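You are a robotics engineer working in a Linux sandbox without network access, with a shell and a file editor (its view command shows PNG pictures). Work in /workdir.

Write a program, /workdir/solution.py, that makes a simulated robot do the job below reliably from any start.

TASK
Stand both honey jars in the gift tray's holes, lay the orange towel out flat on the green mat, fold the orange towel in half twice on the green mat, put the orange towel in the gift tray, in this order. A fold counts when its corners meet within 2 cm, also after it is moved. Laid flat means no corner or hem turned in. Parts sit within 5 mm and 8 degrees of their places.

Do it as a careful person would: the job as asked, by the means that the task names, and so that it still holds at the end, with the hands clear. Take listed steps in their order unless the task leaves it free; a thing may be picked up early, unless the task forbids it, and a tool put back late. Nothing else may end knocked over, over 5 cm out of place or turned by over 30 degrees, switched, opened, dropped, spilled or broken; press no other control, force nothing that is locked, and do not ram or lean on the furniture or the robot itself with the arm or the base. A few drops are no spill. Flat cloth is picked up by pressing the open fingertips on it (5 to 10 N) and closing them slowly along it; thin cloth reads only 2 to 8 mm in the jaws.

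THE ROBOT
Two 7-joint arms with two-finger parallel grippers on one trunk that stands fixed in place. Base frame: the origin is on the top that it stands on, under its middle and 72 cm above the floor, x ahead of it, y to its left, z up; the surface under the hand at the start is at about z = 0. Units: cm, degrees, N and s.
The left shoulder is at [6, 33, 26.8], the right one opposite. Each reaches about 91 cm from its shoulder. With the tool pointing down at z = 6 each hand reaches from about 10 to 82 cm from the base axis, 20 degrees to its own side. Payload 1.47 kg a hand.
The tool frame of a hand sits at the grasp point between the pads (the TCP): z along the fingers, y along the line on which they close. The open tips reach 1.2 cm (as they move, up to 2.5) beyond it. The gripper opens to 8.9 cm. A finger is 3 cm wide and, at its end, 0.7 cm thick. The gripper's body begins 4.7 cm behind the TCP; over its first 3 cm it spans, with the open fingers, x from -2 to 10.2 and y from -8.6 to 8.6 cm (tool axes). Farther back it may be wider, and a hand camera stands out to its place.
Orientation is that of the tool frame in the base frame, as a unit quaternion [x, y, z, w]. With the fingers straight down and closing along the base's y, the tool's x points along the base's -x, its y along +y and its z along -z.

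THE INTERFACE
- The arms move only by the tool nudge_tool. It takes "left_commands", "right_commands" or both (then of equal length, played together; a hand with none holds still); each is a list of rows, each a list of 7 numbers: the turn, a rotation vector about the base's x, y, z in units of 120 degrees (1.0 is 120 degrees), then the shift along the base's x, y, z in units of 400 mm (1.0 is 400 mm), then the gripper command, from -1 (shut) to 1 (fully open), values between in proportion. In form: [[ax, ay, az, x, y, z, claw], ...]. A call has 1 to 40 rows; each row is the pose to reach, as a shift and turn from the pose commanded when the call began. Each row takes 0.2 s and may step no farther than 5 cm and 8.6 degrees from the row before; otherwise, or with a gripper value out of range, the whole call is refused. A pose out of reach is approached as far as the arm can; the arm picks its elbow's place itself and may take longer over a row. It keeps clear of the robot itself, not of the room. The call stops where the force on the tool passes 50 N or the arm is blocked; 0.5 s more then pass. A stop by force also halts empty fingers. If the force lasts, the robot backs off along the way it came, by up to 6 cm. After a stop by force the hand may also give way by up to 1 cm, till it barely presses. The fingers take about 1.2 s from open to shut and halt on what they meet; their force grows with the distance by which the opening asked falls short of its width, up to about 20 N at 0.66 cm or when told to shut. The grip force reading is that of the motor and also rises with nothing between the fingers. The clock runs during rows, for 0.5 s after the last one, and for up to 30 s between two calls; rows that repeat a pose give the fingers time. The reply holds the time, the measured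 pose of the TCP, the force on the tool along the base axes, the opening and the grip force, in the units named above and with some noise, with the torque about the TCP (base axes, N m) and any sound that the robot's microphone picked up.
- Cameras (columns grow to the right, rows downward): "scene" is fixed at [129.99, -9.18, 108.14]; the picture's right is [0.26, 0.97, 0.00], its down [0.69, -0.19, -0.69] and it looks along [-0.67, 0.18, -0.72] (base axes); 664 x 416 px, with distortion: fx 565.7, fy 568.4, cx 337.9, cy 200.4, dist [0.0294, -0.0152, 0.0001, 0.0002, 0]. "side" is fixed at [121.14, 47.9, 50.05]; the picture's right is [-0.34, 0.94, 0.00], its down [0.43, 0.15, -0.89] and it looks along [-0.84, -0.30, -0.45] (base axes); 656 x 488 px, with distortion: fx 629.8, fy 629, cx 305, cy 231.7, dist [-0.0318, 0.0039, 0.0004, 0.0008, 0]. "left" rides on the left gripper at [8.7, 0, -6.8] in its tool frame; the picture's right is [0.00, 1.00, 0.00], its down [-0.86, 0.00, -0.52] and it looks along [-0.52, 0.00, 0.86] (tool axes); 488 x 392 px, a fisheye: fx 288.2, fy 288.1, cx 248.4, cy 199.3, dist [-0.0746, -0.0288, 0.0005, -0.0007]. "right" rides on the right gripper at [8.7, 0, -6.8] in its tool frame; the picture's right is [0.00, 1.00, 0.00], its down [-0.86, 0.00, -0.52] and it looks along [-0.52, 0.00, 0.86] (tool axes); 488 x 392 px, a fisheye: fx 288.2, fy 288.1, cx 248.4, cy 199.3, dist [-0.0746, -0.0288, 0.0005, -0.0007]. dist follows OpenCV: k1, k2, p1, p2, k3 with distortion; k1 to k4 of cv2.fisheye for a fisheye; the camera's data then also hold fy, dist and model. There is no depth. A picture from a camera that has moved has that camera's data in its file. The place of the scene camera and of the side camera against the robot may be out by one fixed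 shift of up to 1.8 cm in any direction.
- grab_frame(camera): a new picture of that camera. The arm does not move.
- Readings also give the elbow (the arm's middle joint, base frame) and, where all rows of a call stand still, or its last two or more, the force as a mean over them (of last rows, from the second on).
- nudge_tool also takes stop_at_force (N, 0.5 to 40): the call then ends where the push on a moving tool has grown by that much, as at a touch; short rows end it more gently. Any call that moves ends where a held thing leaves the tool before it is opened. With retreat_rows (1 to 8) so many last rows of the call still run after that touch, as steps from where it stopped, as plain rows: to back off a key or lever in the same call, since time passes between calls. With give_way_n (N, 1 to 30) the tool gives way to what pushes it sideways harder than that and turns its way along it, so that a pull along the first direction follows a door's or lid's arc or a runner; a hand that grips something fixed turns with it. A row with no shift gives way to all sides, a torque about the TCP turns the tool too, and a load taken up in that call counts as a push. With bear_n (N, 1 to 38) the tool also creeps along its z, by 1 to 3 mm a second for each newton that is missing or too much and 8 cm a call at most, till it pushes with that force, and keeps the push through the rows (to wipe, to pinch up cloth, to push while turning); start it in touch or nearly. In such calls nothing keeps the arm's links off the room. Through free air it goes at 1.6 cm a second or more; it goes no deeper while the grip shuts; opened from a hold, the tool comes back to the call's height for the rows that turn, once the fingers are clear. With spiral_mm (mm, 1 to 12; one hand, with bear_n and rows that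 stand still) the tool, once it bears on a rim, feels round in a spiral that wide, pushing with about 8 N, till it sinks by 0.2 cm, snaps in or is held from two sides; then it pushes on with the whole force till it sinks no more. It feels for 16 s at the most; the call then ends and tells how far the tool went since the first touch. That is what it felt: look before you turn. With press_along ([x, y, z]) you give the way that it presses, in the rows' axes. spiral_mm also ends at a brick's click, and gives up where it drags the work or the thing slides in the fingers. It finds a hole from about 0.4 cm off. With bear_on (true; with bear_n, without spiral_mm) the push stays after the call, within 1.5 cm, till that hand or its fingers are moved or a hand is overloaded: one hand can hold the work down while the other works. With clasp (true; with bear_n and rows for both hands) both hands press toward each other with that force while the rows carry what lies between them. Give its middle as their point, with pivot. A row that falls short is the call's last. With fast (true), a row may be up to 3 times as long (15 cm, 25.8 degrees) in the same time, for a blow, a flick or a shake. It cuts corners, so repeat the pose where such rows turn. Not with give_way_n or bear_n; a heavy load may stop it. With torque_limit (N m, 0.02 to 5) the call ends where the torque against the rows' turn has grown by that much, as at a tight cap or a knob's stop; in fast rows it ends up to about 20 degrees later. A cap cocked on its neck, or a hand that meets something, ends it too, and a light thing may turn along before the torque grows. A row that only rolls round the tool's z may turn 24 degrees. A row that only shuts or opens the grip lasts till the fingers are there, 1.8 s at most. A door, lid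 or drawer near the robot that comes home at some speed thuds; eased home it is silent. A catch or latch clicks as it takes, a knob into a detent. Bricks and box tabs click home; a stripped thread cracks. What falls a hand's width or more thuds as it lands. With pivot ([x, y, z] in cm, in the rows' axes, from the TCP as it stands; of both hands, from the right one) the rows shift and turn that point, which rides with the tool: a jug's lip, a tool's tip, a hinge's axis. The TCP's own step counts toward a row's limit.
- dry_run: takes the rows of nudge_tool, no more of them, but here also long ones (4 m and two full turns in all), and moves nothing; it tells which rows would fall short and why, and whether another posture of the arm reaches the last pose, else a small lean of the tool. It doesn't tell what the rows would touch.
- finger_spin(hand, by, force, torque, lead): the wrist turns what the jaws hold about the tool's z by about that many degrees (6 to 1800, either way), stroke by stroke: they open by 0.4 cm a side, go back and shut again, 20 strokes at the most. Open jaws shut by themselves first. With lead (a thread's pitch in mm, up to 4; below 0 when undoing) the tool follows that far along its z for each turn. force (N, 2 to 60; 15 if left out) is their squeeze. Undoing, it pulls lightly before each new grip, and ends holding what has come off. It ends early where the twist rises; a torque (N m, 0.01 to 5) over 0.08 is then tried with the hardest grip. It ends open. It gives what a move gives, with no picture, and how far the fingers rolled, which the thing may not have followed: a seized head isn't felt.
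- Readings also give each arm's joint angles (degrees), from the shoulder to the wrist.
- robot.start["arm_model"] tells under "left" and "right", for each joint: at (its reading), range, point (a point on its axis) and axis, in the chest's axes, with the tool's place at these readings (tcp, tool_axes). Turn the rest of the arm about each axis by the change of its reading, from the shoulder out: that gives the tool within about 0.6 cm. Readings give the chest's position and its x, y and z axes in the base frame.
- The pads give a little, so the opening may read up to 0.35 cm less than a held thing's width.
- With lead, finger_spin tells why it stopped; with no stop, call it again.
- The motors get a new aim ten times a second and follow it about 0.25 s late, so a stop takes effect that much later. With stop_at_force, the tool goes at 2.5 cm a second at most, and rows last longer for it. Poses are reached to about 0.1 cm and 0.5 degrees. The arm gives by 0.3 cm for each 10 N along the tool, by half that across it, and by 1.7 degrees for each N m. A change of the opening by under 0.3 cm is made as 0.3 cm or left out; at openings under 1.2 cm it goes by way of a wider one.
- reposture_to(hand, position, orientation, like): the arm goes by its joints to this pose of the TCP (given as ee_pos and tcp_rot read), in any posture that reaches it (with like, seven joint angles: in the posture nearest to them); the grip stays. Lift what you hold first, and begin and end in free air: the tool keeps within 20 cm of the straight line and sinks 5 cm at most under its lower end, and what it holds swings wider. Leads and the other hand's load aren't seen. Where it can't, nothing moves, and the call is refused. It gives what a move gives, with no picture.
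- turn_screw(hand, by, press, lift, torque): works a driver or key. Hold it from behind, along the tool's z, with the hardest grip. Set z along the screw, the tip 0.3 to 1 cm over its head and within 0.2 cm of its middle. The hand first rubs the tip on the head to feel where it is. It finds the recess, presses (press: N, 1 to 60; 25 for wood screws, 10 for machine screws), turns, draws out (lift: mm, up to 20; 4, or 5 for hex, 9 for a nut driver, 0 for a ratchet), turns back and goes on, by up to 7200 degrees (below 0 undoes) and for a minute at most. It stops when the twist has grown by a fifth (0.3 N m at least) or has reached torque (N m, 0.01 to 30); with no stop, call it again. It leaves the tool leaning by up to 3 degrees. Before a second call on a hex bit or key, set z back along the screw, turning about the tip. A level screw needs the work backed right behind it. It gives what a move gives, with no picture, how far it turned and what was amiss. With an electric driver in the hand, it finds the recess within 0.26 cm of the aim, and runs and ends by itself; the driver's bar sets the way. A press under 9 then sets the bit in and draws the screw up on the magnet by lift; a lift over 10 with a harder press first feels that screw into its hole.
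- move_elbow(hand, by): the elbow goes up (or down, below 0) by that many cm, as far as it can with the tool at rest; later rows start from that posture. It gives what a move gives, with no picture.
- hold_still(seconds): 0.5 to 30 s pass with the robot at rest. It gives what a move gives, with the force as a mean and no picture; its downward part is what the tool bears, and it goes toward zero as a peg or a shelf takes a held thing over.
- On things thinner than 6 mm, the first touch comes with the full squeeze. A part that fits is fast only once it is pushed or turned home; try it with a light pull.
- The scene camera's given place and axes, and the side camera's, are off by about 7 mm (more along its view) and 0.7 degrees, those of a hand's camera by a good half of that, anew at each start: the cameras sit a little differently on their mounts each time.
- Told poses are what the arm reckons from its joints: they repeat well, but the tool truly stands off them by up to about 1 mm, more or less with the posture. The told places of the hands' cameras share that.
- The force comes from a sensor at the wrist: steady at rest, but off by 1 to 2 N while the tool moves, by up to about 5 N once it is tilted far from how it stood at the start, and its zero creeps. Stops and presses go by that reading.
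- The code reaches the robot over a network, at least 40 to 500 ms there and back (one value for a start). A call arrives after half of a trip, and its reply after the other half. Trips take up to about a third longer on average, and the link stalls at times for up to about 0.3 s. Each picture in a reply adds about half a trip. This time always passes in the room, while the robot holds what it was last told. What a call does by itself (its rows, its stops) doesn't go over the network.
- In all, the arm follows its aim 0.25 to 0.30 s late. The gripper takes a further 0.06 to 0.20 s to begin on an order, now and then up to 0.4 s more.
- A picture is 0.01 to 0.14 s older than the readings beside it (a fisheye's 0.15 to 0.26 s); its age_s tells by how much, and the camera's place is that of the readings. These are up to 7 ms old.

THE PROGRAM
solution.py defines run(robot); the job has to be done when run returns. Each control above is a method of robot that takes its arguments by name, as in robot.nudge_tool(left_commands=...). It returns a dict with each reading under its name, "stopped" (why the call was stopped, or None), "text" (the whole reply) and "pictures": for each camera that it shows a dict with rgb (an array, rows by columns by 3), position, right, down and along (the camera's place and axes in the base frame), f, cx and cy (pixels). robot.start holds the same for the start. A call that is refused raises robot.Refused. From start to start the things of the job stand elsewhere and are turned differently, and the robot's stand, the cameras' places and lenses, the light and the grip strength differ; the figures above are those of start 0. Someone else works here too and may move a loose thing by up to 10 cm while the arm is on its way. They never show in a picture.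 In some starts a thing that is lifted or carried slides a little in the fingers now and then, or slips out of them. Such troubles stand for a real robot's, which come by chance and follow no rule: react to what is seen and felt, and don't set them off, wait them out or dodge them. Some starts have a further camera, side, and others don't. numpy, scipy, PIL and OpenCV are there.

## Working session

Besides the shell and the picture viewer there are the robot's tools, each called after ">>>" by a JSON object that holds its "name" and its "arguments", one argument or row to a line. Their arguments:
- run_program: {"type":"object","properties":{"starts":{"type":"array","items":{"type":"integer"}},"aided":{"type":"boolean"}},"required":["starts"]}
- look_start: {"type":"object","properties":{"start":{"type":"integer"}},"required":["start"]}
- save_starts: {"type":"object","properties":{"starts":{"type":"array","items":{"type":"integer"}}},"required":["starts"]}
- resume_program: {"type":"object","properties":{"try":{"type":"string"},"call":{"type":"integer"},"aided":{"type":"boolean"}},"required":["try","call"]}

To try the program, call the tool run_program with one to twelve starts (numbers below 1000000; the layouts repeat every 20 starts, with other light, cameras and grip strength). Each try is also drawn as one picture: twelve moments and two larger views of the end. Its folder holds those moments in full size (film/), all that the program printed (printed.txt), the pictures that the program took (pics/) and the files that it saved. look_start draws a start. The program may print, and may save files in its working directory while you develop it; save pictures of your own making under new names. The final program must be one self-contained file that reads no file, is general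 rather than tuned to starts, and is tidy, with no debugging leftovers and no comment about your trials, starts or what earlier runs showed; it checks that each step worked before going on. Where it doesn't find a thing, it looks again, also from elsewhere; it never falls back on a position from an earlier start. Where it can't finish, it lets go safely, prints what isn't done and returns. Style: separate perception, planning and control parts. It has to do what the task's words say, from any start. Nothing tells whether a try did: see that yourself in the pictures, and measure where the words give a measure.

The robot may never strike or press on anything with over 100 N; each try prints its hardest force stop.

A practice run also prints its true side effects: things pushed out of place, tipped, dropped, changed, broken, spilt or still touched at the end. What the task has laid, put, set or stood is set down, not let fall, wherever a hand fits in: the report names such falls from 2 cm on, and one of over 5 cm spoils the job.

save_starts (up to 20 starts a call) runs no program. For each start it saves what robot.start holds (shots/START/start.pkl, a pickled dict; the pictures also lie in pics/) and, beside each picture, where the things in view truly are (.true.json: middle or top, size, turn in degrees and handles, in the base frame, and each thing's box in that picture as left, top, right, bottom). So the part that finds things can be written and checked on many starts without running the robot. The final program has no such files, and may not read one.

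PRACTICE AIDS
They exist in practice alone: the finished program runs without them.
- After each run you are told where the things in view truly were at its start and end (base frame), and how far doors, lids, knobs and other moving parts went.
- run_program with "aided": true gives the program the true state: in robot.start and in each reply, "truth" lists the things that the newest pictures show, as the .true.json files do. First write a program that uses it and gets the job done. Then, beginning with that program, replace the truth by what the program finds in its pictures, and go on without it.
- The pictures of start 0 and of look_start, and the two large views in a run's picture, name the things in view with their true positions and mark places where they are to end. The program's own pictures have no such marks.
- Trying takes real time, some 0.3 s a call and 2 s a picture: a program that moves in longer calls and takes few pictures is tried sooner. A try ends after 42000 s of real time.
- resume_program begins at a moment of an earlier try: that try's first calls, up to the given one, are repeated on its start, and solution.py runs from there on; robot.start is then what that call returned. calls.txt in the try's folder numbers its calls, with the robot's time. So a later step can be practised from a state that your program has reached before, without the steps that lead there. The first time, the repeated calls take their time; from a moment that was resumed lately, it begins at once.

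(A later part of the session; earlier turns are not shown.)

```bash
cd /workdir; cat src/b_perception.py
```

```text
# --------------------------------------------------------------- perception

@dataclass
class Rectangle:
    """A rectangle on the table; one of cloth may be out of square by its skew."""
    middle: np.ndarray
    turn: float
    size: np.ndarray
    skew: float = 0.

    def axes(self):
        return np.array([heading(self.turn), heading(self.turn + 90 + self.skew)])

    def local(self, xy):
        return (xy - self.middle) @ np.linalg.inv(self.axes())

    def place(self, x, y):
        return self.middle + np.array([x, y]) @ self.axes()

    def outside(self, xy):
        """How far points lie beyond the nearest side; below zero inside."""
        return (np.abs(self.local(xy)) - self.size / 2).max(-1)

    def corners(self):
        return np.array([self.place(*(self.size / 2 * s)) for s in ((-1, -1), (1, -1), (1, 1), (-1, 1))])

    def has_size(self, size, tolerance):
        return np.all(np.abs(self.size - size) < tolerance)

    def crosswise(self):
        """The same rectangle with its own x where its y was."""
        return Rectangle(self.middle, self.turn + 90. + self.skew, self.size[::-1], -self.skew)

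    @staticmethod
    def around(points):
        middle, size, turn = cv2.minAreaRect(np.float32(points))
        upright = nearest_turn(turn, 0., 90.)
        return Rectangle(np.array(middle), upright, np.array(size[::-1] if round((upright - turn) / 90) % 2 else size))


class View:
    """A picture of a hand's fisheye camera, taken with open fingers; mount corrects the camera's told place."""

    def __init__(self, picture, mount=np.zeros(6)):
        self.picture = picture
        told = np.array([picture['right'], picture['down'], picture['along']], float)
        self.origin = np.array(picture['position'], float) + mount[:3] @ told
        self.axes = Rotation.from_rotvec(mount[3:], degrees=True).as_matrix() @ told
        self.focus = np.array([picture['f'], picture['fy']])
        self.centre = np.array([picture['cx'], picture['cy']])

    def bend(self, angle):
        return angle * np.polyval([*self.picture['dist'][3::-1], 1.], angle ** 2)

    def pixels(self, points):
        d = (points - self.origin) @ self.axes.T
        off = np.linalg.norm(d[..., :2], axis=-1, keepdims=True) + 1e-9
        return self.centre + self.focus * d[..., :2] / off * self.bend(np.minimum(np.arctan2(off, d[..., 2:]), 1.2))

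    def on_level(self, pixels, z=0.):
        d = (pixels - self.centre) / self.focus
        off = np.linalg.norm(d, axis=-1, keepdims=True) + 1e-9
        angles = np.linspace(0, 1.2, 240)
        rays = np.concatenate([d / off * np.tan(np.interp(off, self.bend(angles), angles)), np.ones_like(off)], -1)
        rays = rays @ self.axes
        return self.origin[:2] + rays[..., :2] * (z - self.origin[2]) / np.minimum(rays[..., 2:], -1e-3)

    def shows(self, pixels):
        """Whether the pixels lie in the picture and clear of the hand's own fingers and body."""
        across, down = np.moveaxis(pixels - self.centre, -1, 0)
        framed = ((pixels > 2) & (pixels < np.array(self.picture['rgb'].shape[1::-1]) - 3)).all(-1)
        return framed & (np.hypot(across, down) < 245) & (down < 142) & ((down < 36) | (np.abs(across) < 72))


class Plan:
    """A view redrawn as seen from straight above, true to scale for what lies at the height z."""

    def __init__(self, view, middle, reach, z=0., cell=.15):
        steps = np.arange(-reach, reach, cell)
        self.cell, self.z, self.first = cell, z, np.asarray(middle) - reach
        self.xy = np.stack(np.meshgrid(steps, steps), -1) + middle
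        pixels = view.pixels(np.dstack([self.xy, np.full(self.xy.shape[:2], z)]))
        self.seen = view.shows(pixels)
        self.rgb = cv2.remap(np.float32(view.picture['rgb']), np.float32(pixels), None, cv2.INTER_LINEAR)

    def disc(self, width):
        return cv2.getStructuringElement(cv2.MORPH_ELLIPSE, (int(width / self.cell) | 1,) * 2)

    def morph(self, mask, how, width):
        return cv2.morphologyEx(np.uint8(mask), how, self.disc(width)) > 0

    def blur(self, image, width):
        return cv2.GaussianBlur(np.float32(image), (0, 0), width / self.cell)


def largest_outline(mask):
    outlines = cv2.findContours(np.uint8(mask), cv2.RETR_EXTERNAL, cv2.CHAIN_APPROX_NONE)[0]
    return max(outlines, key=cv2.contourArea)[:, 0].astype(float) if outlines else np.zeros((0, 2))


def is_green(rgb, white=1.03):
    """white is the ratio of green to red that white things have in this light."""
    red, green, blue = np.moveaxis(np.float32(rgb), -1, 0)
    return (green > 1.2 * white * red + 3) & (green > 1.02 * blue + 2)


def warmth(rgb):
    """Near 0 for white and grey, about 0.25 for pale wood, over 0.5 for orange and gold."""
    return (rgb[..., 0] - rgb[..., 2]) / (rgb[..., 0] + rgb[..., 2] + 10.)


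def is_orange(rgb, least=ORANGE):
    return (warmth(rgb) > least) & (rgb[..., 0] > 1.25 * rgb[..., 1])


def snap_to_edge(rgb, pixels):
    """Moves pixels near an edge of the mat's green to the steepest place of that edge."""
    red = cv2.GaussianBlur(np.float32(rgb[..., 0]), (0, 0), .9)
    slope = np.dstack([cv2.Sobel(red, cv2.CV_32F, 1, 0), cv2.Sobel(red, cv2.CV_32F, 0, 1)])
    offsets = np.linspace(-2.5, 2.5, 11)
    for _ in range(2):
        across = cv2.remap(slope, np.float32(pixels[None]), None, cv2.INTER_LINEAR)[0]
        across /= np.linalg.norm(across, axis=1, keepdims=True) + 1e-6
        samples = cv2.remap(slope, np.float32(pixels + offsets[:, None, None] * across), None, cv2.INTER_LINEAR)
        weight = np.maximum((samples * across).sum(-1), 0) ** 3 + 1e-6
        pixels = pixels + (offsets @ weight / weight.sum(0))[:, None] * across
    return pixels


def mat_edge(view):
    """Pixels on the outline of the green area."""
    pixels = largest_outline(is_green(cv2.GaussianBlur(view.picture['rgb'], (0, 0), .8)))[::4]
    pixels = pixels[view.shows(pixels)]
    return snap_to_edge(view.picture['rgb'], pixels) if len(pixels) else pixels


def mat_points(view):
    return view.on_level(mat_edge(view))


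def rough_mat(view):
    points = mat_points(view)
    return Rectangle.around(points) if len(points) > 60 else None


def fit_mat(pictures, mat):
    """Fits the mat's sides and the cameras' mounts to one another; pictures is a list of (hand, picture)."""
    edges = [mat_edge(View(picture)) for _, picture in pictures]

    def unpack(p):
        return Rectangle(p[:2], p[2], p[3:5]), dict(zip(HANDS, p[5:].reshape(2, 6)))

    def misfit(p):
        sides, mounts = unpack(p)
        return [sides.outside(View(picture, mounts[hand]).on_level(edge))
                for (hand, picture), edge in zip(pictures, edges)]

    p = np.r_[mat.middle, mat.turn, mat.size, np.zeros(12)]
    size = np.sort(MAT_SIZE)[np.argsort(mat.size)]
    for slack in (3., 1., .5, .25):
        p = least_squares(lambda q: np.r_[slack * np.tanh(np.concatenate(misfit(q)) / slack), 6. * (q[3:5] - size), 1.5 * q[5:]],
                          p, max_nfev=12).x
    return unpack(p)


def find_brink(view, mat):
    """The x at which the table ends, beyond the mat."""
    first = mat.middle[0] + mat.size[0] / 2 + .7
    plan = Plan(view, (first + 6., mat.middle[1]), 6., cell=.1)
    steps = np.linalg.norm(np.diff(np.median(plan.blur(plan.rgb, .2), axis=0), axis=0), axis=1)
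    return first + plan.cell * (steps.argmax() + .5)


def edge_directions(plan):
    """For each cell twice the direction of its edge, as a complex number of size 1 where the edge is clear."""
    shades = np.log(plan.blur(plan.rgb, plan.cell) + 8)
    slope = cv2.Sobel(shades, cv2.CV_32F, 1, 0) + 1j * cv2.Sobel(shades, cv2.CV_32F, 0, 1)
    edges = (slope ** 2).sum(-1)
    return edges / (np.abs(edges) + .05) * plan.seen


def ring(radius, middle=(0., 0.)):
    """A drawing of a circle: its points and their normals as complex numbers."""
    spokes = np.exp(2j * np.pi * np.arange(0, 1, .01 / radius))
    return complex(*middle) + radius * spokes, spokes


def frame(size, middle=(0., 0.)):
    corners = Rectangle(np.array(middle), 0., np.array(size)).corners() @ [1, 1j]
    sides = [np.linspace(a, b, int(8 * abs(b - a))) for a, b in zip(corners, np.roll(corners, -1))]
    return np.concatenate(sides), np.concatenate([np.full(len(s), 1j * np.exp(1j * np.angle(s[1] - s[0]))) for s in sides])


def match(plan, edges, points, normals):
    """How well a drawing fits the edges at each cell, from -1 to 1."""
    half = int(np.abs(np.r_[points.real, points.imag]).max() / plan.cell) + 4
    stencil = np.zeros((2 * half + 1,) * 2, complex)
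    cells = np.int32(np.round([points.imag / plan.cell, points.real / plan.cell])) + half
    np.add.at(stencil, tuple(cells), normals ** 2 / len(points))
    return sum(cv2.filter2D(np.float32(part(edges)), -1, plan.blur(part(stencil), .9 * plan.cell),
                            borderType=cv2.BORDER_CONSTANT) for part in (np.real, np.imag))


def best_fit(plan, fit, step):
    """The highest score that fit(turn) gives to any cell, with its place and turn."""
    def best_of(turns):
        scores = ((fit(turn), turn) for turn in turns)
        score, turn = max(scores, key=lambda pair: pair[0].max())
        return score.max(), plan.xy[np.unravel_index(score.argmax(), score.shape)], turn

    return best_of(best_of(range(-180, 180, step))[2] + step * np.linspace(-.6, .6, 11))


def circles(plan, radius, least):
    """Middles of round edges of about that radius and how clear they are, the clearest first."""
    edges = edge_directions(plan)
    score = np.max([match(plan, edges, *ring(radius + more)) for more in (-.12, 0., .12)], axis=0)
    peaks = np.argwhere((score > least) & (score >= cv2.dilate(score, plan.disc(4 * radius))))
    found = []
    for row, column in sorted(peaks, key=lambda peak: -score[tuple(peak)]):
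        top = np.s_[max(row - 3, 0):row + 4, max(column - 3, 0):column + 4]
        weight = np.maximum(score[top] - .85 * score[row, column], 0)
        found.append((np.tensordot(weight, plan.xy[top], 2) / weight.sum(), score[row, column]))
    return found


def find_tray(view):
    """The tray by its rim and its holes, which lie at its own minus x end; None if it isn't seen well."""
    plan = Plan(view, view.origin[:2], 45., TRAY_RIM - .3, .35)
    edges = edge_directions(plan)
    parts = [frame(TRAY_SIZE)] + [ring(HOLE_RADIUS, hole) for hole in HOLES]
    points, normals = (np.concatenate(part) for part in zip(*parts))

    def fit(turn):
        spin = np.exp(1j * np.radians(turn))
        return match(plan, edges, points * spin, normals * spin)

    score, middle, turn = best_fit(plan, fit, 4)
    tray = Rectangle(middle, turn, TRAY_SIZE)
    wooden = np.mean(warmth(plan.rgb[plan.seen & (tray.outside(plan.xy) < 0)]) > .03) > .7
    return tray if score > .5 and wooden else None


def find_compartment(view, rough):
    """The tray's compartment by the edges of its floor and of its rim, from close above."""
    spin, score = np.exp(1j * np.radians(rough.turn)), 0.
    for z, wall in ((TRAY_FLOOR, 0.), (TRAY_RIM, 0.), (TRAY_RIM, .8)):
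        plan = Plan(view, rough.middle, 20., z)
        score += match(plan, edge_directions(plan), *(part * spin for part in frame(COMPARTMENT_SIZE + 2 * wall))) / 3
    if score.max() < .45:
        raise Setback('the tray is not where it was')
    return replace(rough, middle=plan.xy[np.unravel_index(score.argmax(), score.shape)])


def find_hole(view, near):
    found = circles(Plan(view, near, 5., HOLE_RIM, .1), HOLE_RADIUS, .52)
    return next((hole for hole, _ in found if np.linalg.norm(hole - near) < 1.2), None)


def find_lids(view, near, reach, z=JAR_HEIGHT):
    """Middles of golden lids at the height z. One that is pale with glare has to be the clearer in outline."""
    plan = Plan(view, near, reach, z, .1 if reach < 16 else .15)
    lids = []
    for middle, clarity in circles(plan, LID_RADIUS, .42):
        red, green, blue = plan.blur(plan.rgb, .15)[np.linalg.norm(plan.xy - middle, axis=-1) < .8 * LID_RADIUS].T + 1
        yellowness, redness = np.median(green / blue), np.median(red / green)
        if (yellowness > 1.08 and .85 < redness < 1.38 and np.std(red / green) < .11
                and clarity > np.interp(yellowness / redness ** 1.5, [1., 1.2, 1.65], [.78, .66, .42])):
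            lids.append(middle)
    return lids


def find_standing_jars(views, near, reach):
    """Where all the views agree that a lid is at the height of a standing jar's."""
    lids = (find_lids(view, near, reach + 3., JAR_HEIGHT + TRAY_FLOOR / 2) for view in views)
    return [np.mean(same, axis=0) for same in product(*lids) if np.ptp(same, axis=0).max() < .9]


def honey_and_gold(plan):
    """How much each cell looks like honey and like a lid, from 0 to 1."""
    warm, red = plan.seen * warmth(plan.rgb), plan.rgb[..., 0] + 1.
    yellow = np.interp(plan.rgb[..., 1] / red, [.68, .84], [0., 1.])
    bright = np.interp(red / np.percentile(red, 80), [.4, .6], [0., 1.])
    return np.interp(warm, [.42, .66], [0., 1.]) * (1 - yellow) * bright, np.interp(warm, [.25, .47], [0., 1.]) * yellow


def jar_drawing(lid_first):
    """Starts and ends of strokes along a jar's edges, spots on its honey and spots on its lid.

    z is the jar's axis and x faces the viewer, who sees either its lid or its base.
    """
    def circle(angles, heights, radius):
        return np.array([[*(radius * heading(angle)), z] for angle in angles for z in heights])

    def edges(by):
        front, whole = np.arange(-85, 90, 17) + 10 * by, np.arange(0, 360, 12) + 10 * by
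        return np.r_[circle(whole if lid_first else front, [3.8], LID_RADIUS), circle(front, [2.6], LID_RADIUS),
                     circle(front, [1.8], 2.35), circle(front if lid_first else whole, [-3.5], 2.35),
                     circle((-85, 85), np.linspace(-3.2, 1.5, 12) + by, 2.4)]

    face, flank = np.arange(0, 360, 45), np.linspace(-60, 60, 8)
    honey = circle(flank, [-2.], 2.4) if lid_first else circle(face, [-3.5], 1.6)
    lid = circle(face, [3.8], 1.6) if lid_first else circle(flank, [3.4], LID_RADIUS)
    return edges(-.1), edges(.1), np.r_[honey, circle(flank, (-3., 0.), 2.4)], np.r_[lid, circle(flank, [3.2], LID_RADIUS)]


def fit_jar(views, near, reach, standing):
    """The middle of a jar that rests any way up near that place, and its axis toward the lid; or None."""
    plans = [Plan(view, near, reach + 10., 4.5, .14) for view in views]
    cues = [plan.blur(np.dstack([edges.real, edges.imag, *honey_and_gold(plan)]), .2)
            for plan, edges in zip(plans, map(edge_directions, plans))]
    drawings = np.array([np.concatenate(jar_drawing(lid_first)) for lid_first in (False, True)])
    parts = np.cumsum([len(part) for part in jar_drawing(True)])[:-1]

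    def score(view, plan, cue, middle, axis):
        sight = view.origin - middle
        side, points = unit(np.cross(axis, sight)), drawings[np.int8((sight * axis).sum(1) > 0)]
        rays = points @ np.stack([np.cross(side, axis), side, axis], 1) - sight[:, None]
        xy = view.origin[:2] + rays[..., :2] * (plan.z - view.origin[2]) / rays[..., 2:]
        seen = cv2.remap(cue, np.float32((xy - plan.first) / plan.cell), None, cv2.INTER_LINEAR)
        starts, ends, honey, lid = np.split(np.dstack([seen, xy]), parts, 1)
        edges = -(starts[..., :2] @ [1, 1j] * (unit((ends - starts)[..., 4:]) @ [1, -1j]) ** 2).real
        return edges.mean(1) + .7 * np.sqrt(honey[..., 2].mean(1) * lid[..., 3].mean(1))

    def misfit(p):
        middle, axis = p[:3].T, unit(p[3:].T)
        taken = sum(np.linalg.norm(middle[:, :2] - jar, axis=1) < 4.5 for jar in standing)
        sunk = JAR_HEIGHT / 2 * np.abs(axis[:, 2]) + JAR_RADIUS * np.hypot(*axis[:, :2].T) > middle[:, 2] + .7
        return taken + sunk - np.mean([score(*each, middle, axis) for each in zip(views, plans, cues)], axis=0)

    bounds = [*zip(near - reach, near + reach), (2.2, 7.8), (-1., 1.), (-1., 1.), (-1., 1.)]
    best = min((differential_evolution(misfit, bounds, maxiter=70, popsize=40, seed=seed, polish=False,
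                                       updating='deferred', vectorized=True) for seed in range(len(views))),
               key=lambda fit: fit.fun)
    return (best.x[:3], unit(best.x[3:])) if best.fun < -.65 else None


def find_stray_jars(view, standing):
    """Roughly where jars seem to rest, any way up, apart from the standing ones."""
    plan = Plan(view, view.origin[:2], 36., JAR_HEIGHT / 2, .25)
    density = plan.blur(sum(honey_and_gold(plan)), 1.5)
    for jar in standing:
        density[np.linalg.norm(plan.xy - view.on_level(view.pixels(np.r_[jar, JAR_GRIP]), plan.z), axis=-1) < 4.5] = 0.
    peaks = (density > .2) & (density >= cv2.dilate(density, plan.disc(7.)))
    fits = (fit_jar([view], near, 3., standing) for near in plan.xy[peaks][np.argsort(-density[peaks])][:4])
    return [fit[0][:2] for fit in fits if fit]


def find_heap(view, mat, tray):
    """The place where orange stripes lie thickest on the table, or None."""
    plan = Plan(view, view.origin[:2], 45., 2., .25)
    warm = warmth(plan.blur(plan.rgb, .2))
    pale_or_green = (warm < .22) & (plan.rgb.max(-1) > 45) & plan.seen
    table = plan.morph(plan.morph(pale_or_green, cv2.MORPH_OPEN, .8), cv2.MORPH_CLOSE, 5.)
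    stripes = is_orange(plan.rgb) & table & plan.seen & (tray.outside(plan.xy) > 2.5) & (mat.outside(plan.xy) < 30)
    density = plan.blur(stripes, 3.)
    return plan.xy[np.unravel_index(density.argmax(), density.shape)] if density.max() > .08 else None


def clear_of_robot(xy):
    return np.min([np.linalg.norm(xy - foot, axis=-1) for foot in FEET], axis=0) - FOOT_RADIUS


def stripe_bearing(view, xy):
    """The bearing of the towel's stripes round that place, from -90 to 90; they run along its long hems."""
    return np.degrees(np.angle(-edge_directions(Plan(view, xy, 3.5, 1.)).sum())) / 2


def stripe_phase(points, warmths, xy, across):
    """Where the stripes lie round xy, from the warmths of the cloth at those points, as a complex number."""
    depth, along = np.moveaxis((points - xy) @ np.c_[across, normal(across)], -1, 0)
    window = (np.abs(depth) < STRIPE_PITCH / 2) & (np.abs(along) < 1.2)
    if not window.any():
        raise Setback('the towel is out of shape')
    return (warmths[window] - warmths[window].mean()) @ np.exp(2j * np.pi * depth[window] / STRIPE_PITCH)


def finger_offset(view, tips, cloth, across):
    """How far open fingertips, just over the cloth, truly stand from their told place, across the stripes."""
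    plan = Plan(view, tips[:2], 4., tips[2], .04)
    strip = Rectangle(tips[:2] - .35 * normal(across), bearing(across), np.array([7.2, .7])).outside(plan.xy) < 0
    black, lit = np.percentile(plan.rgb[strip].max(-1), [3, 50])
    between = plan.xy[strip & (plan.rgb.max(-1) >= .6 * black + .4 * lit)].mean(0)
    plan = Plan(view, between, 4., .4, .04)
    seen = stripe_phase(plan.xy, warmth(plan.rgb), between, across)
    return np.angle(stripe_phase(cloth.inside, cloth.warmth, tips[:2], across) * seen.conj()) / (2 * np.pi) * STRIPE_PITCH


class Silhouette:
    """The outline of the towel, from the cells of a plan that it covers; edge is the part that is seen sharply."""

    def __init__(self, plan, cloth, sharp):
        cells = largest_outline(cloth).astype(int)
        self.outline = plan.first + plan.cell * cells
        self.inside, self.warmth = plan.xy[cloth], warmth(plan.rgb[cloth])
        self.edge = self.outline[sharp[cells[:, 1], cells[:, 0]]]
        if len(self.edge) < 80 or np.mean(self.warmth > ORANGE) < .1:
            raise Setback('the towel is not where it should be')

    def tip(self, direction):
        """The point that sticks out farthest in that direction, and the way from it into the cloth."""
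        tip = self.outline[np.argmax(self.outline @ direction)]
        return tip, unit(self.inside[np.linalg.norm(self.inside - tip, axis=1) < 4.5].mean(0) - tip)

    def rectangle(self, size):
        """The rectangle of about that size that fits the edge best."""
        rough = Rectangle.around(self.outline)

        def unpack(p):
            return Rectangle(p[:2], p[2], p[3:5], p[5])

        def misfit(p):
            return np.r_[unpack(p).outside(self.edge), .7 * (p[3:5] - size), .1 * p[5]]

        return unpack(least_squares(misfit, np.r_[rough.middle, rough.turn, rough.size, 0.], loss='soft_l1', f_scale=.2).x)

    def disregard(self, xy, reach):
        self.edge = self.edge[np.linalg.norm(self.edge - xy, axis=1) > reach]

    def covers(self, xy):
        return cv2.pointPolygonTest(np.float32(self.outline), xy.tolist(), True) > .3

    def missing(self, corner):
        return np.linalg.norm(self.outline - corner, axis=1).min()

    def flaw(self, sheet):
        """How far the towel's edge strays from the rectangle at most."""
        return np.abs(sheet.outside(self.edge)).max()

    def sides(self, sheet, end):
        """How far the towel reaches to the right and to the left of the sheet's middle line, at its end -1 or 1."""
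        x, y = sheet.local(self.edge).T
        y = y[np.abs(x - end * (sheet.size[0] / 2 - 2.5)) < 3.]
        return np.array([-y.min(initial=0.), y.max(initial=0.)])

    def stripe_phase(self, xy, inward):
        """Where the top layer's stripes lie, going inward from that point of a long hem."""
        return stripe_phase(self.inside, self.warmth, xy + STRIPE_PITCH * inward, inward)

    def shortfall(self, packet, end, hem_phase):
        """How far a packet's top or bottom layer ends short of its open side, at its end -1 or 1.

        The top layer shows it by its stripes. The bottom one is as long as what the top one leaves of the width.
        """
        sides = self.sides(packet, end)
        phase = self.stripe_phase(packet.place(end * (packet.size[0] / 2 - 2.), -sides[0]), packet.axes()[1])
        top = (np.angle(phase / hem_phase, deg=True) / 360 * STRIPE_PITCH + 1.) % STRIPE_PITCH - 1.
        return top, 2 * sides.sum() - top - TOWEL_WIDTH


def towel_on_mat(view, mat, brink, z=.3):
    """The towel's silhouette: on the mat what isn't green, beside it what is striped."""
    plan = Plan(view, mat.middle, 32., z)
    rgb = plan.blur(plan.rgb, .12)
    clear = plan.seen & (clear_of_robot(plan.xy) > .8) & (plan.xy[..., 0] > SHOULDER['left'][0] + 2.)
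    field = clear & (mat.outside(plan.xy) < -.5)
    beside = clear & ~field & (plan.xy < [brink - .5, mat.middle[1] + 20.]).all(-1) & (plan.xy[..., 0] > 15.)
    red, green, _ = np.r_[rgb[field & ~is_green(rgb) & ~is_orange(rgb)], np.ones((1, 3))].T
    cloth = plan.morph(field & ~is_green(rgb, np.median(green / (red + .01))), cv2.MORPH_OPEN, .7)
    cloth &= plan.morph(plan.morph(cloth, cv2.MORPH_OPEN, 1.7), cv2.MORPH_DILATE, 3.5)
    stripes = plan.morph(beside & is_orange(rgb, .7 * ORANGE), cv2.MORPH_OPEN, .4)
    cloth |= beside & plan.morph(cloth | stripes, cv2.MORPH_CLOSE, 8.)
    towel = Silhouette(plan, cloth, plan.morph(field, cv2.MORPH_ERODE, .5))
    pixels = view.pixels(np.c_[towel.edge, np.full(len(towel.edge), z)])
    towel.edge = view.on_level(snap_to_edge(view.picture['rgb'], pixels), z)
    return towel


def towel_in_tray(view, compartment):
    """The towel's silhouette: what is paler or redder than the tray's wooden floor, and what lies between stripes."""
    plan = Plan(view, compartment.middle, 19., TRAY_FLOOR + .6)
    shade = np.log(plan.blur(plan.rgb, .12) + 5.) @ [1., -1., 0.]
    floor = plan.seen & (compartment.outside(plan.xy) < -.2)
    white, orange = np.percentile(shade[floor], [10, 95])
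    share = floor * (shade - white) / max(orange - white, .2)
    wood = np.median(np.r_[share[np.abs(share - .4) < .25], .35])
    pale = plan.morph(floor & (share < .4 * wood), cv2.MORPH_OPEN, .6)
    reddest = np.maximum(cv2.dilate(share, plan.disc(3.)), .9)
    stripes = plan.morph(pale, cv2.MORPH_DILATE, 12.) & (share > (.52 + .48 * wood) * reddest)
    cloth = pale | stripes | plan.morph(plan.morph(stripes, cv2.MORPH_OPEN, .7), cv2.MORPH_CLOSE, 9.)
    for gap, sliver in ((.7, .7), (1.8, .9)):
        cloth = plan.morph(plan.morph(cloth, cv2.MORPH_CLOSE, gap), cv2.MORPH_OPEN, sliver)
    return Silhouette(plan, cloth, floor)


def bent_corners(cloth, sheet, mat, tolerance):
    """The sheet's corners that the towel doesn't reach. Beside the mat its white margin doesn't show."""
    return [corner for corner in sheet.corners() if clear_of_robot(corner) > 6.
            and cloth.missing(corner) > tolerance * np.interp(mat.outside(corner), [-1., .3], [1., 2.5])]


def hems_meet(cloth, folded):
    """Whether the layers of a towel folded once cover one another: else it is longer, or wider at its open end."""
    length = max(cloth.sides(folded.crosswise(), end).sum() for end in (-1, 1))
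    return (cloth.flaw(folded) < 1.3 and folded.has_size((TOWEL_LENGTH / 2, TOWEL_WIDTH), 1.)
            and 2 * length < TOWEL_LENGTH + 1.5 and cloth.sides(folded, 1).sum() < TOWEL_WIDTH + 1.6)


def parting(cloth, packet, hem_phase):
    """About how far apart a packet's corners lie: a layer may end short of the open side, and stick out of the outline."""
    shortfall = np.max([cloth.shortfall(packet, end, hem_phase) for end in (-1, 1)])
    return np.hypot(shortfall, 1.5 * cloth.flaw(packet))


def corner_height(view, cloth, packet):
    """How high the packet's open corner stands, by how much of the mat behind it is hidden in a low view."""
    sight = packet.corners()[0] - view.origin[:2]
    hidden = ((cloth.edge - view.origin[:2]) @ unit(sight)).max()
    return view.origin[2] * (1 - (np.linalg.norm(sight) - .5) / hidden)
```

```bash
cd /workdir; cat src/c_planning.py; cat src/d_control.py
```

```text
# ----------------------------------------------------------------- planning

def pose(xy, z, yaw=180., lean=(0., 0.), gap=0.):
    """A hand's pose. At yaw 180 its camera is on the far side; lean is where and how far the fingers point."""
    return np.array([xy[0], xy[1], z, yaw, lean[0], lean[1], gap], float)


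def changed(old, xy=None, z=None, yaw=None, lean=None, gap=None, shift=(0., 0., 0.)):
    new = old.copy()
    for part, value in ((slice(0, 2), xy), (2, z), (3, yaw), (slice(4, 6), lean), (6, gap)):
        if value is not None:
            new[part] = value
    new[:3] += shift
    return new


def raised(old, by):
    return changed(old, shift=(0., 0., by))


def orientation(p):
    lean = Rotation.from_rotvec([p[5], -p[4], 0], degrees=True)
    return lean * Rotation.from_euler('z', p[3], degrees=True) * Rotation.from_quat([0, 1, 0, 0])


def pose_of(xyz, turned, yaw, gap):
    """The pose of a hand at that place and in that orientation; of its yaws, the one nearest to the given one."""
    fingers = turned.apply([0, 0, 1])
    lean = unit(fingers[:2]) * np.degrees(np.arccos(np.clip(-fingers[2], -1, 1)))
    upright = Rotation.from_rotvec([-lean[1], lean[0], 0], degrees=True) * turned
    return pose(xyz, xyz[2], nearest_turn(bearing(upright.apply([-1, 0, 0])), yaw, 360.), lean, gap)


def other_than(hand):
    return HANDS[hand == 'left']


def nearest_hand(xy):
    return min(HANDS, key=lambda hand: np.linalg.norm(xy - SHOULDER[hand]))


def easy_yaw(hand, xy):
    """The yaw at which the wrist is in the middle of its range."""
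    return bearing(xy - SHOULDER[hand]) + 180.


def lean_to_reach(hand, xy):
    """Close to its shoulder or to the trunk a hand has to point its fingers toward them."""
    inward = SHOULDER[hand] - xy
    return (unit(inward) * np.interp(np.linalg.norm(inward), [11., 14., 22.], [36., 22., 0.])
            - unit(xy) * np.interp(np.linalg.norm(xy), [8., 15.], [20., 0.]))


def wrists_have_room(station):
    wrists = {hand: (p[:3] - orientation(p).apply([0, 0, WRIST_TO_TOOL]))[:2] for hand, p in station.items()}
    return all(np.linalg.norm(wrist - SHOULDER[hand]) > 21.5 and np.linalg.norm(wrist) > 14.5
               for hand, wrist in wrists.items())


def level_lean(hand, xy, yaw):
    """The least lean that reaches the place with both fingertips at one height, if there is such a lean."""
    leans = (pitch * heading(yaw) for pitch in sorted(range(-27, 28, 3), key=abs))
    return next((lean for lean in leans if wrists_have_room({hand: pose(xy, 0., yaw, lean)})), lean_to_reach(hand, xy))


def fingertips(hand, xy, height=0., yaw=180., gap=0., lean=(0., 0.)):
    """The pose that has the fingertips at that height over xy."""
    xy, pressing = np.asarray(xy), gap > 2. and height < 1.
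    p = pose(xy, height, yaw, lean + (level_lean(hand, xy, yaw) if pressing else lean_to_reach(hand, xy)), gap)
    length = np.interp(gap, [4., 5., 6., 7., 8., FULL_GAP], [2.5, 2.4, 2.25, 2., 1.65, 1.2])
    p[:3] -= orientation(p).apply([0, 0, length])
    return raised(p, np.abs(orientation(p).as_matrix()[2, :2]) @ [1.2, .7])


def watching(xy, height, yaw=180., pitch=13.):
    """The pose that has the camera at that height over xy; at a pitch of 31 it looks straight down."""
    p = pose(xy, height, yaw, -pitch * heading(yaw), FULL_GAP)
    p[:3] -= orientation(p).apply(CAMERA_IN_TOOL)
    return p


def parked(hand):
    return pose(SHOULDER[hand] * [1, 1.55] + [25, 0], 28., gap=FULL_GAP)


def way_round(hand, start, goal, height, parts=5):
    """Up to the height, in an arc round the shoulder, and down to the goal."""
    def polar(p):
        out = p[:2] - SHOULDER[hand]
        lean = complex(*p[4:6]) / complex(*heading(p[3]))
        return np.array([np.linalg.norm(out), bearing(out), max(p[2], height), p[3], lean.real, lean.imag])

    way = [changed(start, z=max(start[2], height))]
    for radius, azimuth, z, yaw, ahead, aside in np.linspace(polar(start), polar(goal), parts + 1)[1:]:
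        lean = ahead * heading(yaw) + aside * heading(yaw + 90)
        way.append(pose(SHOULDER[hand] + radius * heading(azimuth), z, yaw, lean, goal[6]))
    return way + [goal]


def jar_walls(jars):
    return np.array([[*(jar + JAR_RADIUS * heading(angle)), z]
                     for jar in jars for angle in range(0, 360, 20) for z in (4., 6., 8.1)]).reshape(-1, 3)


def compartment_of(tray):
    return Rectangle(tray.place(*COMPARTMENT), nearest_turn(tray.turn, 0.), COMPARTMENT_SIZE)


def tray_rims(tray):
    return np.concatenate([np.linspace([*a, TRAY_RIM], [*b, TRAY_RIM], 40)
                           for corners in (tray.corners(), compartment_of(tray).corners())
                           for a, b in zip(corners, np.roll(corners, 1, 0))])


def clearance(grip, obstacles):
    """The room between the open gripper at that pose and those points."""
    points = (obstacles - grip[:3]) @ orientation(grip).as_matrix()
    boxes = (([-1.5, -4.6, 0.], [1.5, 4.6, 2.5]), ([-1.5, -6., -2.], [1.5, 6., 0.]),
             ([-2., -8.6, -4.7], [2., 8.6, -2.]), ([-2., -8.6, -12.], [12., 8.6, -4.7]))
    return min(np.linalg.norm(points - np.clip(points, low, high), axis=1).min(initial=2.) for low, high in boxes)


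def jar_grips(hand, jar, hole, others):
    """Pairs of poses, for taking the jar and for setting it in the hole, that keep it upright; the best first."""
    def choices(place, z, pitch):
        needed = lean_to_reach(hand, place)
        for off in range(-90, 91, 15):
            yaw = easy_yaw(hand, place) + off
            grip = pose(place, z, yaw, pitch * heading(yaw), JAR_GAP)
            room = clearance(grip, jar_walls(others))
            if room > .4 and grip[4:6] @ unit(needed) >= np.linalg.norm(needed) - 2:
                yield abs(off) / 30 - 2 * room, grip

    pairs = [(pitch / 5 + cost + more, take, put) for pitch in (0., 12., 20., 26., 32.)
             for cost, take in choices(jar, JAR_GRIP, pitch)
             for more, put in choices(hole, JAR_GRIP + TRAY_FLOOR, pitch)]
    return [pair[1:] for pair in sorted(pairs, key=lambda pair: pair[0])]


def rightings(hand, middle, axis, spot, obstacles):
    """Pairs of poses for taking a fallen jar and for holding it over the spot, turned by up to 90 degrees toward upright."""
    tilt, easy = np.degrees(np.arccos(axis[2])), easy_yaw(hand, middle[:2])
    turn, needed = tilt if tilt < 80 else 90. if tilt < 105 else tilt - 90., lean_to_reach(hand, middle[:2])
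    lids = [bearing(axis)] if 15 < tilt < 165 else easy + np.array([180., 135., 225., 90., 270.])
    for side, lid, depth in product((1, -1), lids, (1., 1.9)):
        yaw = nearest_turn(lid + 90. + 90. * side, easy, 360.)
        pitch = np.clip(needed @ heading(yaw), side * turn - 70., side * turn + 45.)
        take = pose(middle[:2], middle[2], yaw, needed + (pitch - needed @ heading(yaw)) * heading(yaw), JAR_GAP)
        take[:3] += (.3 + axis[2]) * axis - orientation(take).apply([0, 0, depth])
        if abs(yaw - easy) < 150. and clearance(take, obstacles) > .15:
            pitch -= side * turn
            yaw = easy_yaw(hand, spot) - 90. * (pitch < -15.)
            yield take, pose(spot, 9., yaw, pitch * heading(yaw))


def freeing(hand, middle, axis, spot, obstacles):
    """Poses between which the fingers, astride a lying jar, slide it into the open."""
    offsets = middle[:2] - obstacles[:, :2]
    distances = np.linalg.norm(offsets, axis=1)
    shift = 3.5 * unit(unit(distances ** -4) @ offsets) if distances.min() < 8. else 6. * unit(spot - middle[:2])
    yaw = nearest_turn(bearing(axis), easy_yaw(hand, middle[:2]))
    return [fingertips(hand, xy, middle[2] + .75 * JAR_RADIUS, yaw, 3.5) for xy in (middle[:2], middle[:2] + shift)]


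def distance_to_way(way, xy):
    points = np.concatenate([np.linspace(a[:2], b[:2], 8) for a, b in zip(way, way[1:])])
    return np.linalg.norm(points - xy, axis=1).min()


def both_hands(middle, span, height, line=-90., yaw=180., lean=(0., 0.), gap=0.):
    """Poses for both hands, span apart; line is the bearing from the left fingertips to the right ones."""
    half = heading(line) * span / 2
    return {hand: fingertips(hand, middle + side * half, height, yaw, gap, lean) for hand, side in zip(HANDS, (-1, 1))}


def in_turn(*stations):
    """Joins poses for several hands into a way for each."""
    return {hand: [station[hand] for station in stations] for hand in stations[0]}


def tip_grip(hand, tip, inward, misses):
    """The pose for pinching a corner that lies alone; after a miss it is wider and bears more on the outer finger."""
    gap, inset, lean = ((4.4, .3, 1.), (5.2, .9, 6.), (6., 1.1, 3.))[misses]
    at = tip + (gap / 2 + inset) * inward
    yaw = nearest_turn(bearing(inward) + 90., (easy_yaw(hand, at) + 180) / 2)
    return fingertips(hand, at, 0., yaw, gap, lean * inward)


def laying_down(start, end, span, hanging):
    """Stations that trail cloth from both hands, from start toward end.

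    The way sinks at 45 degrees, but less steeply while the cloth touches down, so that its hem is drawn out.
    """
    length, along, drop = np.linalg.norm(end - start), unit(end - start), hanging + 1.2
    spare = max(length - drop, 3.)
    for part in np.linspace(0, 1, 9):
        done = min(part * drop + spare * np.interp(part, [0, .25, 1], [0, .6, 1]), length)
        yield both_hands(start + along * done, span, hanging + 2. - part * drop)


def combing(sheet, span, brink, crease, most_roll):
    """Stations that take a sheet, lifted by its middle line, to lie doubled with its crease at that place.

    The halves are turned to face the robot, hung over the table's edge and drawn back across it, which keeps
    them straight and together. The hands roll toward the halves, so that the outer one isn't drawn shorter.
    """
    hanging, y = sheet.size[1] / 2, crease[1]

    def across(x, height, roll):
        return both_hands(np.array([x, y]), span, height, yaw=90., lean=(roll, 0.))

    roll = next((roll for roll in range(most_roll, 0, -5) if wrists_have_room(across(crease[0], 1., roll))), 0)
    turning = np.linspace([*sheet.middle, sheet.turn], [min(brink - 8., 46.), y, -90.], 7)
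    return [*(both_hands(np.array(xy), span, hanging + 1.5, line, line + 180.) for *xy, line in turning),
            *[across(brink + 3., hanging + 1.5, most_roll + 10.)] * 3, across(brink + 3., .57 * hanging, most_roll + 10.),
            across(brink - .77 * hanging, .57 * hanging, roll + 10.), across(crease[0], 1., roll)]


def squaring(sheet, by):
    """Stations that draw a flat sheet out along one diagonal, so that its skew changes by that many degrees."""
    diagonal = np.array([24. * np.sign(by), -34.]) @ sheet.axes()
    span, line = np.linalg.norm(diagonal), bearing(diagonal)
    return [both_hands(sheet.middle, span + more, 0., line, line + 270.) for more in (0., .85 * abs(by) + .3)]


def unbending(hand, sheet, corner, depth=4.8):
    """A way on which one finger stays while the other works a corner to and fro, which takes the crease out of it."""
    inward = -unit(np.sign(sheet.local(corner)) @ sheet.axes())
    yaw = nearest_turn(bearing(inward) + 90., 180.)
    return [fingertips(hand, corner + (depth - gap / 2) * inward, .3, yaw, gap) for gap in depth - np.array([2.7, .4, 1.5, 0.])]


def pressing_out(hand, packet, height):
    """Ways on which one finger holds the packet while the other strokes its hem away from the spine."""
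    def astride(behind_spine, gap):
        spot = packet.place(2. - packet.size[0] / 2, packet.size[1] / 2 - behind_spine - gap / 2)
        return fingertips(hand, spot, height, nearest_turn(packet.turn, 135.), gap)

    return [(astride(1.4, 4.5), astride(1.4, 7.5)), (astride(6., 3.), astride(6., 8.))]


def peering(packet):
    """The pose from which a camera looks low across the packet at its open corner."""
    return watching(packet.corners()[0] + 20. * heading(packet.turn + 45.), 10.5, packet.turn + 225., -20.)


def raising_spine(packet):
    """The right hand's poses for pinching a pleat into the packet's closed corner and for holding that up."""
    spot, outward = packet.place(*(packet.size / 2 - [4.2, 1.3])), heading(packet.turn + 90.)
    return [fingertips('right', spot, height, packet.turn + 90., gap, pitch * outward)
            for height, gap, pitch in ((.3, 6.8, 15.), (8.5, 0., 40.))]


def clamping_spine(packet, pleat):
    """The left hand's way to have the spine between its fingers, where that slopes down from the raised pleat."""
    frame = Rotation.from_euler('z', packet.turn, degrees=True)
    turned = frame * Rotation.align_vectors([(.69, -.24, .68), (.1, -.9, -.42)], [(1, 0, 0), (0, 0, 1)])[0]
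    middle = pleat + frame.apply([-3.3, 2.3, -2.7])
    return [pose_of(middle + turned.apply([0., 0., depth]), turned, packet.turn + 135., 6.) for depth in (-8., .5)]


def over_the_rim(held, compartment):
    """The low way on which a packet, held by its spine at that place, is drawn into the compartment from its side.

    Its closed end droops more than the other, so the hand tilts that end up and draws it out as it touches down.
    """
    def station(xy, height, tilt, roll):
        return fingertips('left', xy, height, compartment.turn + 182., lean=np.array([tilt, -roll]) @ compartment.axes())

    return [station(held + [1., 3.], 5., 14., 40.)] + [
        station(compartment.place(x, y), *rest)
        for x, y, *rest in ((0., -19.6, 5., 12., 35.), (0., -13.6, 9., 13., 38.), (.3, -7.6, 10., 16., 45.),
                            (.8, -2.6, 8., 14., 45.), (1.1, 2., 5., 12., 40.), (-.2, 4.4, 1.8, 18., 27.))]


def laying_lane(mat, brink):
    """The start and end of the way on which the towel is laid; on a short table it starts between the arms."""
    end = np.array([brink + 2.5, mat.middle[1] - 1.])
    if end[0] - TOWEL_WIDTH < 23.:
        return np.array([11., 1.]), np.array([end[0], 3.])
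    return np.array([max(end[0] - TOWEL_WIDTH - 9., 19.), end[1]]), end


def spreading_place(mat):
    """Where the towel is to lie flat: far out on the mat, and a little askew if it has to pass the robot's foot."""
    far, right = min(mat.corners()[:, 0].max() - 3.7, 56.), mat.corners()[:, 1].min() + 3.
    foot = SHOULDER['left'][0] + FOOT_RADIUS
    if far - TOWEL_WIDTH > foot:
        return Rectangle(TOWEL_SIZE / 2 + [far - TOWEL_WIDTH, right], 0., TOWEL_SIZE)
    return Rectangle(TOWEL_SIZE / 2 + [foot - 1.3, right], -5., TOWEL_SIZE)


# ------------------------------------------------------------------ control

class Arms:
    """Moves the two hands along straight lines between poses and keeps the newest readings."""

    def __init__(self, robot):
        self.robot = robot
        self.readings = dict(robot.start)
        self.aim = {}
        for hand in HANDS:
            self.aim[hand] = pose((0, 0), 0, gap=FULL_GAP)
            self.adopt_measured(hand)

    def at(self, hand):
        return np.array(self.readings[hand + '_ee_pos'], float)

    def turned(self, hand):
        return Rotation.from_quat(self.readings[hand + '_tcp_rot'])

    def tips(self, hand):
        return self.at(hand) + self.turned(hand).apply([0, 0, 2.5])

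    def span(self):
        return np.linalg.norm(self.tips('left') - self.tips('right'))

    def width(self, hand):
        return self.readings[hand + '_grip_width']

    def call(self, control, **arguments):
        try:
            reply = getattr(self.robot, control)(**arguments)
        except self.robot.Refused as refusal:
            raise Setback(f'{control} was refused: {refusal}')
        self.readings.update(reply)
        return reply

    def adopt_measured(self, hand):
        self.aim[hand] = pose_of(self.at(hand), self.turned(hand), self.aim[hand][3], self.aim[hand][6])

    def commands(self, paths):
        rows = {}
        for hand, poses in paths.items():
            back = self.turned(hand).inv()
            rows[hand + '_commands'] = [
                [*((orientation(p) * back).as_rotvec(degrees=True) / 120).tolist(),
                 *((p[:3] - self.at(hand)) / 40).tolist(),
                 float(np.clip(2 * p[6] / FULL_GAP - 1, -1, 1))] for p in poses]
        return rows

    def interpolate(self, ways, step, turn):
        """Cuts the ways, lists of poses of equal length for each hand, into rows that keep in step."""
        paths = {hand: [] for hand in ways}
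        last = {hand: changed(self.aim[hand], xy=self.at(hand)[:2], z=self.at(hand)[2]) for hand in ways}
        for stops in zip(*ways.values()):
            stops = dict(zip(ways, stops))
            legs = [stops[hand] - last[hand] for hand in ways]
            count = int(np.ceil(max(max(np.linalg.norm(d[:3]) / step, (abs(d[3]) + np.linalg.norm(d[4:6])) / turn, 1)
                                    for d in legs)))
            for hand, d in zip(ways, legs):
                paths[hand] += [last[hand] + d * k / count for k in range(1, count + 1)]
            last = stops
        return paths

    def follow(self, ways, step=4.5, turn=7., **options):
        """Moves through the ways and returns why the move was stopped, or None."""
        paths = self.interpolate(ways, step, turn)
        count = len(next(iter(paths.values())))
        for first in range(0, count, 40):
            part = {hand: poses[first:first + 40] for hand, poses in paths.items()}
            stopped = self.call('nudge_tool', **self.commands(part), **options)['stopped']
            for hand, poses in part.items():
                self.aim[hand] = poses[-1].copy()
            if stopped or 'bear_n' in options or any(self.is_off(hand) for hand in part):
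                for hand in part:
                    self.adopt_measured(hand)
                return stopped or (None if 'bear_n' in options else 'fell short')
        return None

    def is_off(self, hand):
        twist = (orientation(self.aim[hand]) * self.turned(hand).inv()).magnitude()
        return np.linalg.norm(self.aim[hand][:3] - self.at(hand)) > 1.5 or np.degrees(twist) > 3

    def can_follow(self, ways):
        return 'fall short' not in self.robot.dry_run(**self.commands(self.interpolate(ways, 60., 60.)))['text']

    def reposture(self, hand, goal):
        """Goes to the pose with the elbow straight up and the wrist in the middle of its range."""
        azimuth, mirror = bearing(goal[:2] - SHOULDER[hand]), np.sign(SHOULDER[hand][1])
        like = [-mirror * azimuth, -15., 0., 110., 0., 75., mirror * (goal[3] - azimuth - 180.)]
        self.call('reposture_to', hand=hand, position=goal[:3].tolist(),
                  orientation=orientation(goal).as_quat().tolist(), like=np.array(like).tolist())
        self.aim[hand] = changed(goal, gap=self.aim[hand][6])
        self.adopt_measured(hand)

    def contortion(self, hand):
        """How awkwardly the arm stands: over 1 with the elbow far out to one side or the wrist flipped over."""
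        wrist = self.at(hand) - self.turned(hand).apply([0, 0, WRIST_TO_TOOL])
        aside = (self.readings[hand + '_elbow'][:2] - SHOULDER[hand]) @ normal(unit(wrist[:2] - SHOULDER[hand]))
        return max(abs(aside) / 24., abs(self.readings[hand + '_joint angles'][4]) / 125.)


class Hands(Arms):
    """What the hands can do with jars and cloth. A skill that doesn't work raises Setback."""

    def move(self, ways, **options):
        stopped = self.follow(ways, **options)
        if stopped:
            raise Setback(stopped)

    def is_in_the_way(self, hand, way, room):
        return distance_to_way([self.aim[other_than(hand)], *way], self.at(hand)[:2]) < room

    def travel(self, goals, height=16.):
        """Takes empty hands to their goals over everything that stands on the table; an idle hand makes room."""
        def ways():
            return {hand: way_round(hand, self.aim[hand], goal, height) + [goal] for hand, goal in goals.items()}

        for other in set(HANDS) - set(goals):
            if self.aim[other][6] > 2. and self.is_in_the_way(other, *ways().values(), 27.):
                self.rest([other])
            elif self.is_in_the_way(other, *ways().values(), 13.):
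                raise Setback('the hands are in the way of each other')
        if max(map(self.contortion, goals)) > 1. or self.follow(ways()):
            self.rest(list(goals))
            self.move(ways())

    def raise_elbows(self, hands):
        for hand in hands:
            if self.contortion(hand) > .25:
                with suppress(Setback):
                    self.call('move_elbow', hand=hand, by=15.)

    def rest(self, hands):
        """Takes empty hands aside and there, well apart, brings their arms out of any awkward posture."""
        apart = {hand: (self.at(hand) - self.at(other_than(hand)))[:2] for hand in hands}
        if any(np.linalg.norm(offset) < 16. for offset in apart.values()):
            self.follow({hand: [changed(self.aim[hand], shift=(*7. * unit(offset), 0.))] for hand, offset in apart.items()},
                        step=.5, stop_at_force=12.)
        stuck = self.follow({hand: way_round(hand, self.aim[hand], parked(hand), 18.) for hand in hands})
        if stuck:
            for hand in sorted(hands, key=lambda hand: np.linalg.norm(self.at(hand) - parked(hand)[:3])) * 2:
                out = self.at(hand)[:2] - SHOULDER[hand]
                xy = SHOULDER[hand] + unit(out) * np.clip(np.linalg.norm(out), 28., 34.)
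                self.follow({hand: [changed(self.aim[hand], z=max(self.at(hand)[2], 14.))]})
                self.follow({hand: [changed(self.aim[hand], xy=xy, z=24.)]})
                self.follow({hand: way_round(hand, self.aim[hand], parked(hand), 18.)})
        for hand in hands:
            if (stuck or self.contortion(hand) > .4) and self.at(hand)[2] > 18. and self.span() > 42.:
                with suppress(Setback):
                    self.reposture(hand, parked(hand))

    def picture(self, hand, goal, **others):
        self.travel({hand: goal, **others})
        return self.snapshot(hand)

    def snapshot(self, hand):
        return self.call('grab_frame', camera=hand)['pictures'][hand]

    def set_gap(self, hands, gap):
        self.follow({hand: [changed(self.aim[hand], gap=gap)] * 2 for hand in hands})

    def lower(self, hand, goal, force):
        """Goes to the goal unless the hand touches something first, and tells whether it did."""
        return self.follow({hand: [goal]}, step=.5, stop_at_force=force) is not None

    def rise(self, hands, by=6.):
        up = {hand: [raised(self.aim[hand], by)] for hand in hands}
        if self.follow(up, step=by / 3):
            self.move(up, step=by / 3)

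    def let_go(self, hands, gap=4.):
        self.set_gap(hands, gap)
        with suppress(Setback):
            self.rise(hands)

    def take_jar(self, hand, grip):
        self.travel({hand: raised(grip, 5.3)}, 12.)
        if self.lower(hand, grip, 5.):
            raise Setback('the fingers met something beside the jar')
        self.set_gap([hand], 0.)
        if abs(self.width(hand) - 2 * JAR_RADIUS) > .5:
            raise Setback('the jar is not in the fingers')

    def seat_jar(self, hand, seated):
        """Lowers the held jar into a hole, feeling for it if the jar lands on the rim."""
        self.lower(hand, raised(seated, -.6), 4.)
        if 1.4 < self.at(hand)[2] - seated[2] < 2.8:
            self.follow({hand: [self.aim[hand]] * 3}, bear_n=8., spiral_mm=5., press_along=[0, 0, -1])
        if self.at(hand)[2] > seated[2] + 1.6:
            raise Setback('the jar did not go into the hole')

    def reach_down(self, poses):
        self.travel({hand: raised(p, 5.) for hand, p in poses.items()}, 12.)
        self.raise_elbows(poses)
        self.touch_down(poses)

    def touch_down(self, poses):
        self.follow({hand: [raised(p, .45)] for hand, p in poses.items()}, step=.5, stop_at_force=15.)
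        if any(np.linalg.norm(self.at(hand) - p[:3]) > 1.8 for hand, p in poses.items()):
            raise Setback('the fingers do not get down to the cloth')

    def bear(self, ways, force, **options):
        """Lets the fingertips' push on the cloth build up, and keeps it along the ways."""
        self.follow({hand: [self.aim[hand]] * 8 + way for hand, way in ways.items()},
                    step=.8, turn=5., bear_n=force, press_along=[0, 0, -1], **options)

    def pinch(self, grips, force=7., gathered=1.3):
        self.reach_down(grips)
        self.gather(grips, gathered, force)

    def gather(self, hands, gathered, force):
        """Presses the open fingertips on the cloth, gathers a ridge between them, shuts on it and lifts it a little."""
        self.bear({hand: [changed(self.aim[hand], gap=gap) for gap in np.linspace(self.aim[hand][6], gathered, 7)]
                   for hand in hands}, force)
        self.set_gap(hands, 0.)
        self.rise(hands, 2.)
        self.check_held(hands)

    def pin(self, hand):
        """Holds the cloth under the fingertips down till that hand is moved again."""
        self.bear({hand: []}, 6., bear_on=True)

    def stroke(self, ways, force=4.):
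        """Bears on the cloth under the fingertips, takes it along the ways and lifts off."""
        self.bear({hand: [raised(p, .45) for p in way] for hand, way in ways.items()}, force)
        self.rise(ways)

    def rub(self, ways, force=4.):
        """Reaches down to the first pose of each way and strokes slowly through the others."""
        self.reach_down({hand: way[0] for hand, way in ways.items()})
        self.stroke({hand: [p for a, b in zip(way, way[1:]) for p in np.linspace(a, b, 8)] for hand, way in ways.items()}, force)

    def holds(self, hand):
        return self.aim[hand][6] < .5 and self.width(hand) >= ONE_LAYER

    def check_held(self, hands):
        if not all(self.holds(hand) for hand in hands):
            raise Setback('the fingers are empty')

    def put_back(self, hands):
        """Lowers the hands till they or what they hold touch down, and lets go."""
        self.follow({hand: [changed(self.aim[hand], z=3.1)] for hand in hands}, step=1., stop_at_force=4.)
        self.let_go(hands, max(4., *(self.width(hand) + 2.2 for hand in hands)))

    def carry(self, ways, step=3.):
        self.move(ways, step=step)
        self.check_held(ways)

    def stretch(self, middle, height, widest):
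        """Draws the hands apart till the cloth between them is taut, or to the widest, and returns their distance."""
        self.follow(in_turn(both_hands(middle, widest, height)), step=.25, stop_at_force=2.5)
        self.check_held(HANDS)
        return self.span() - .2
```

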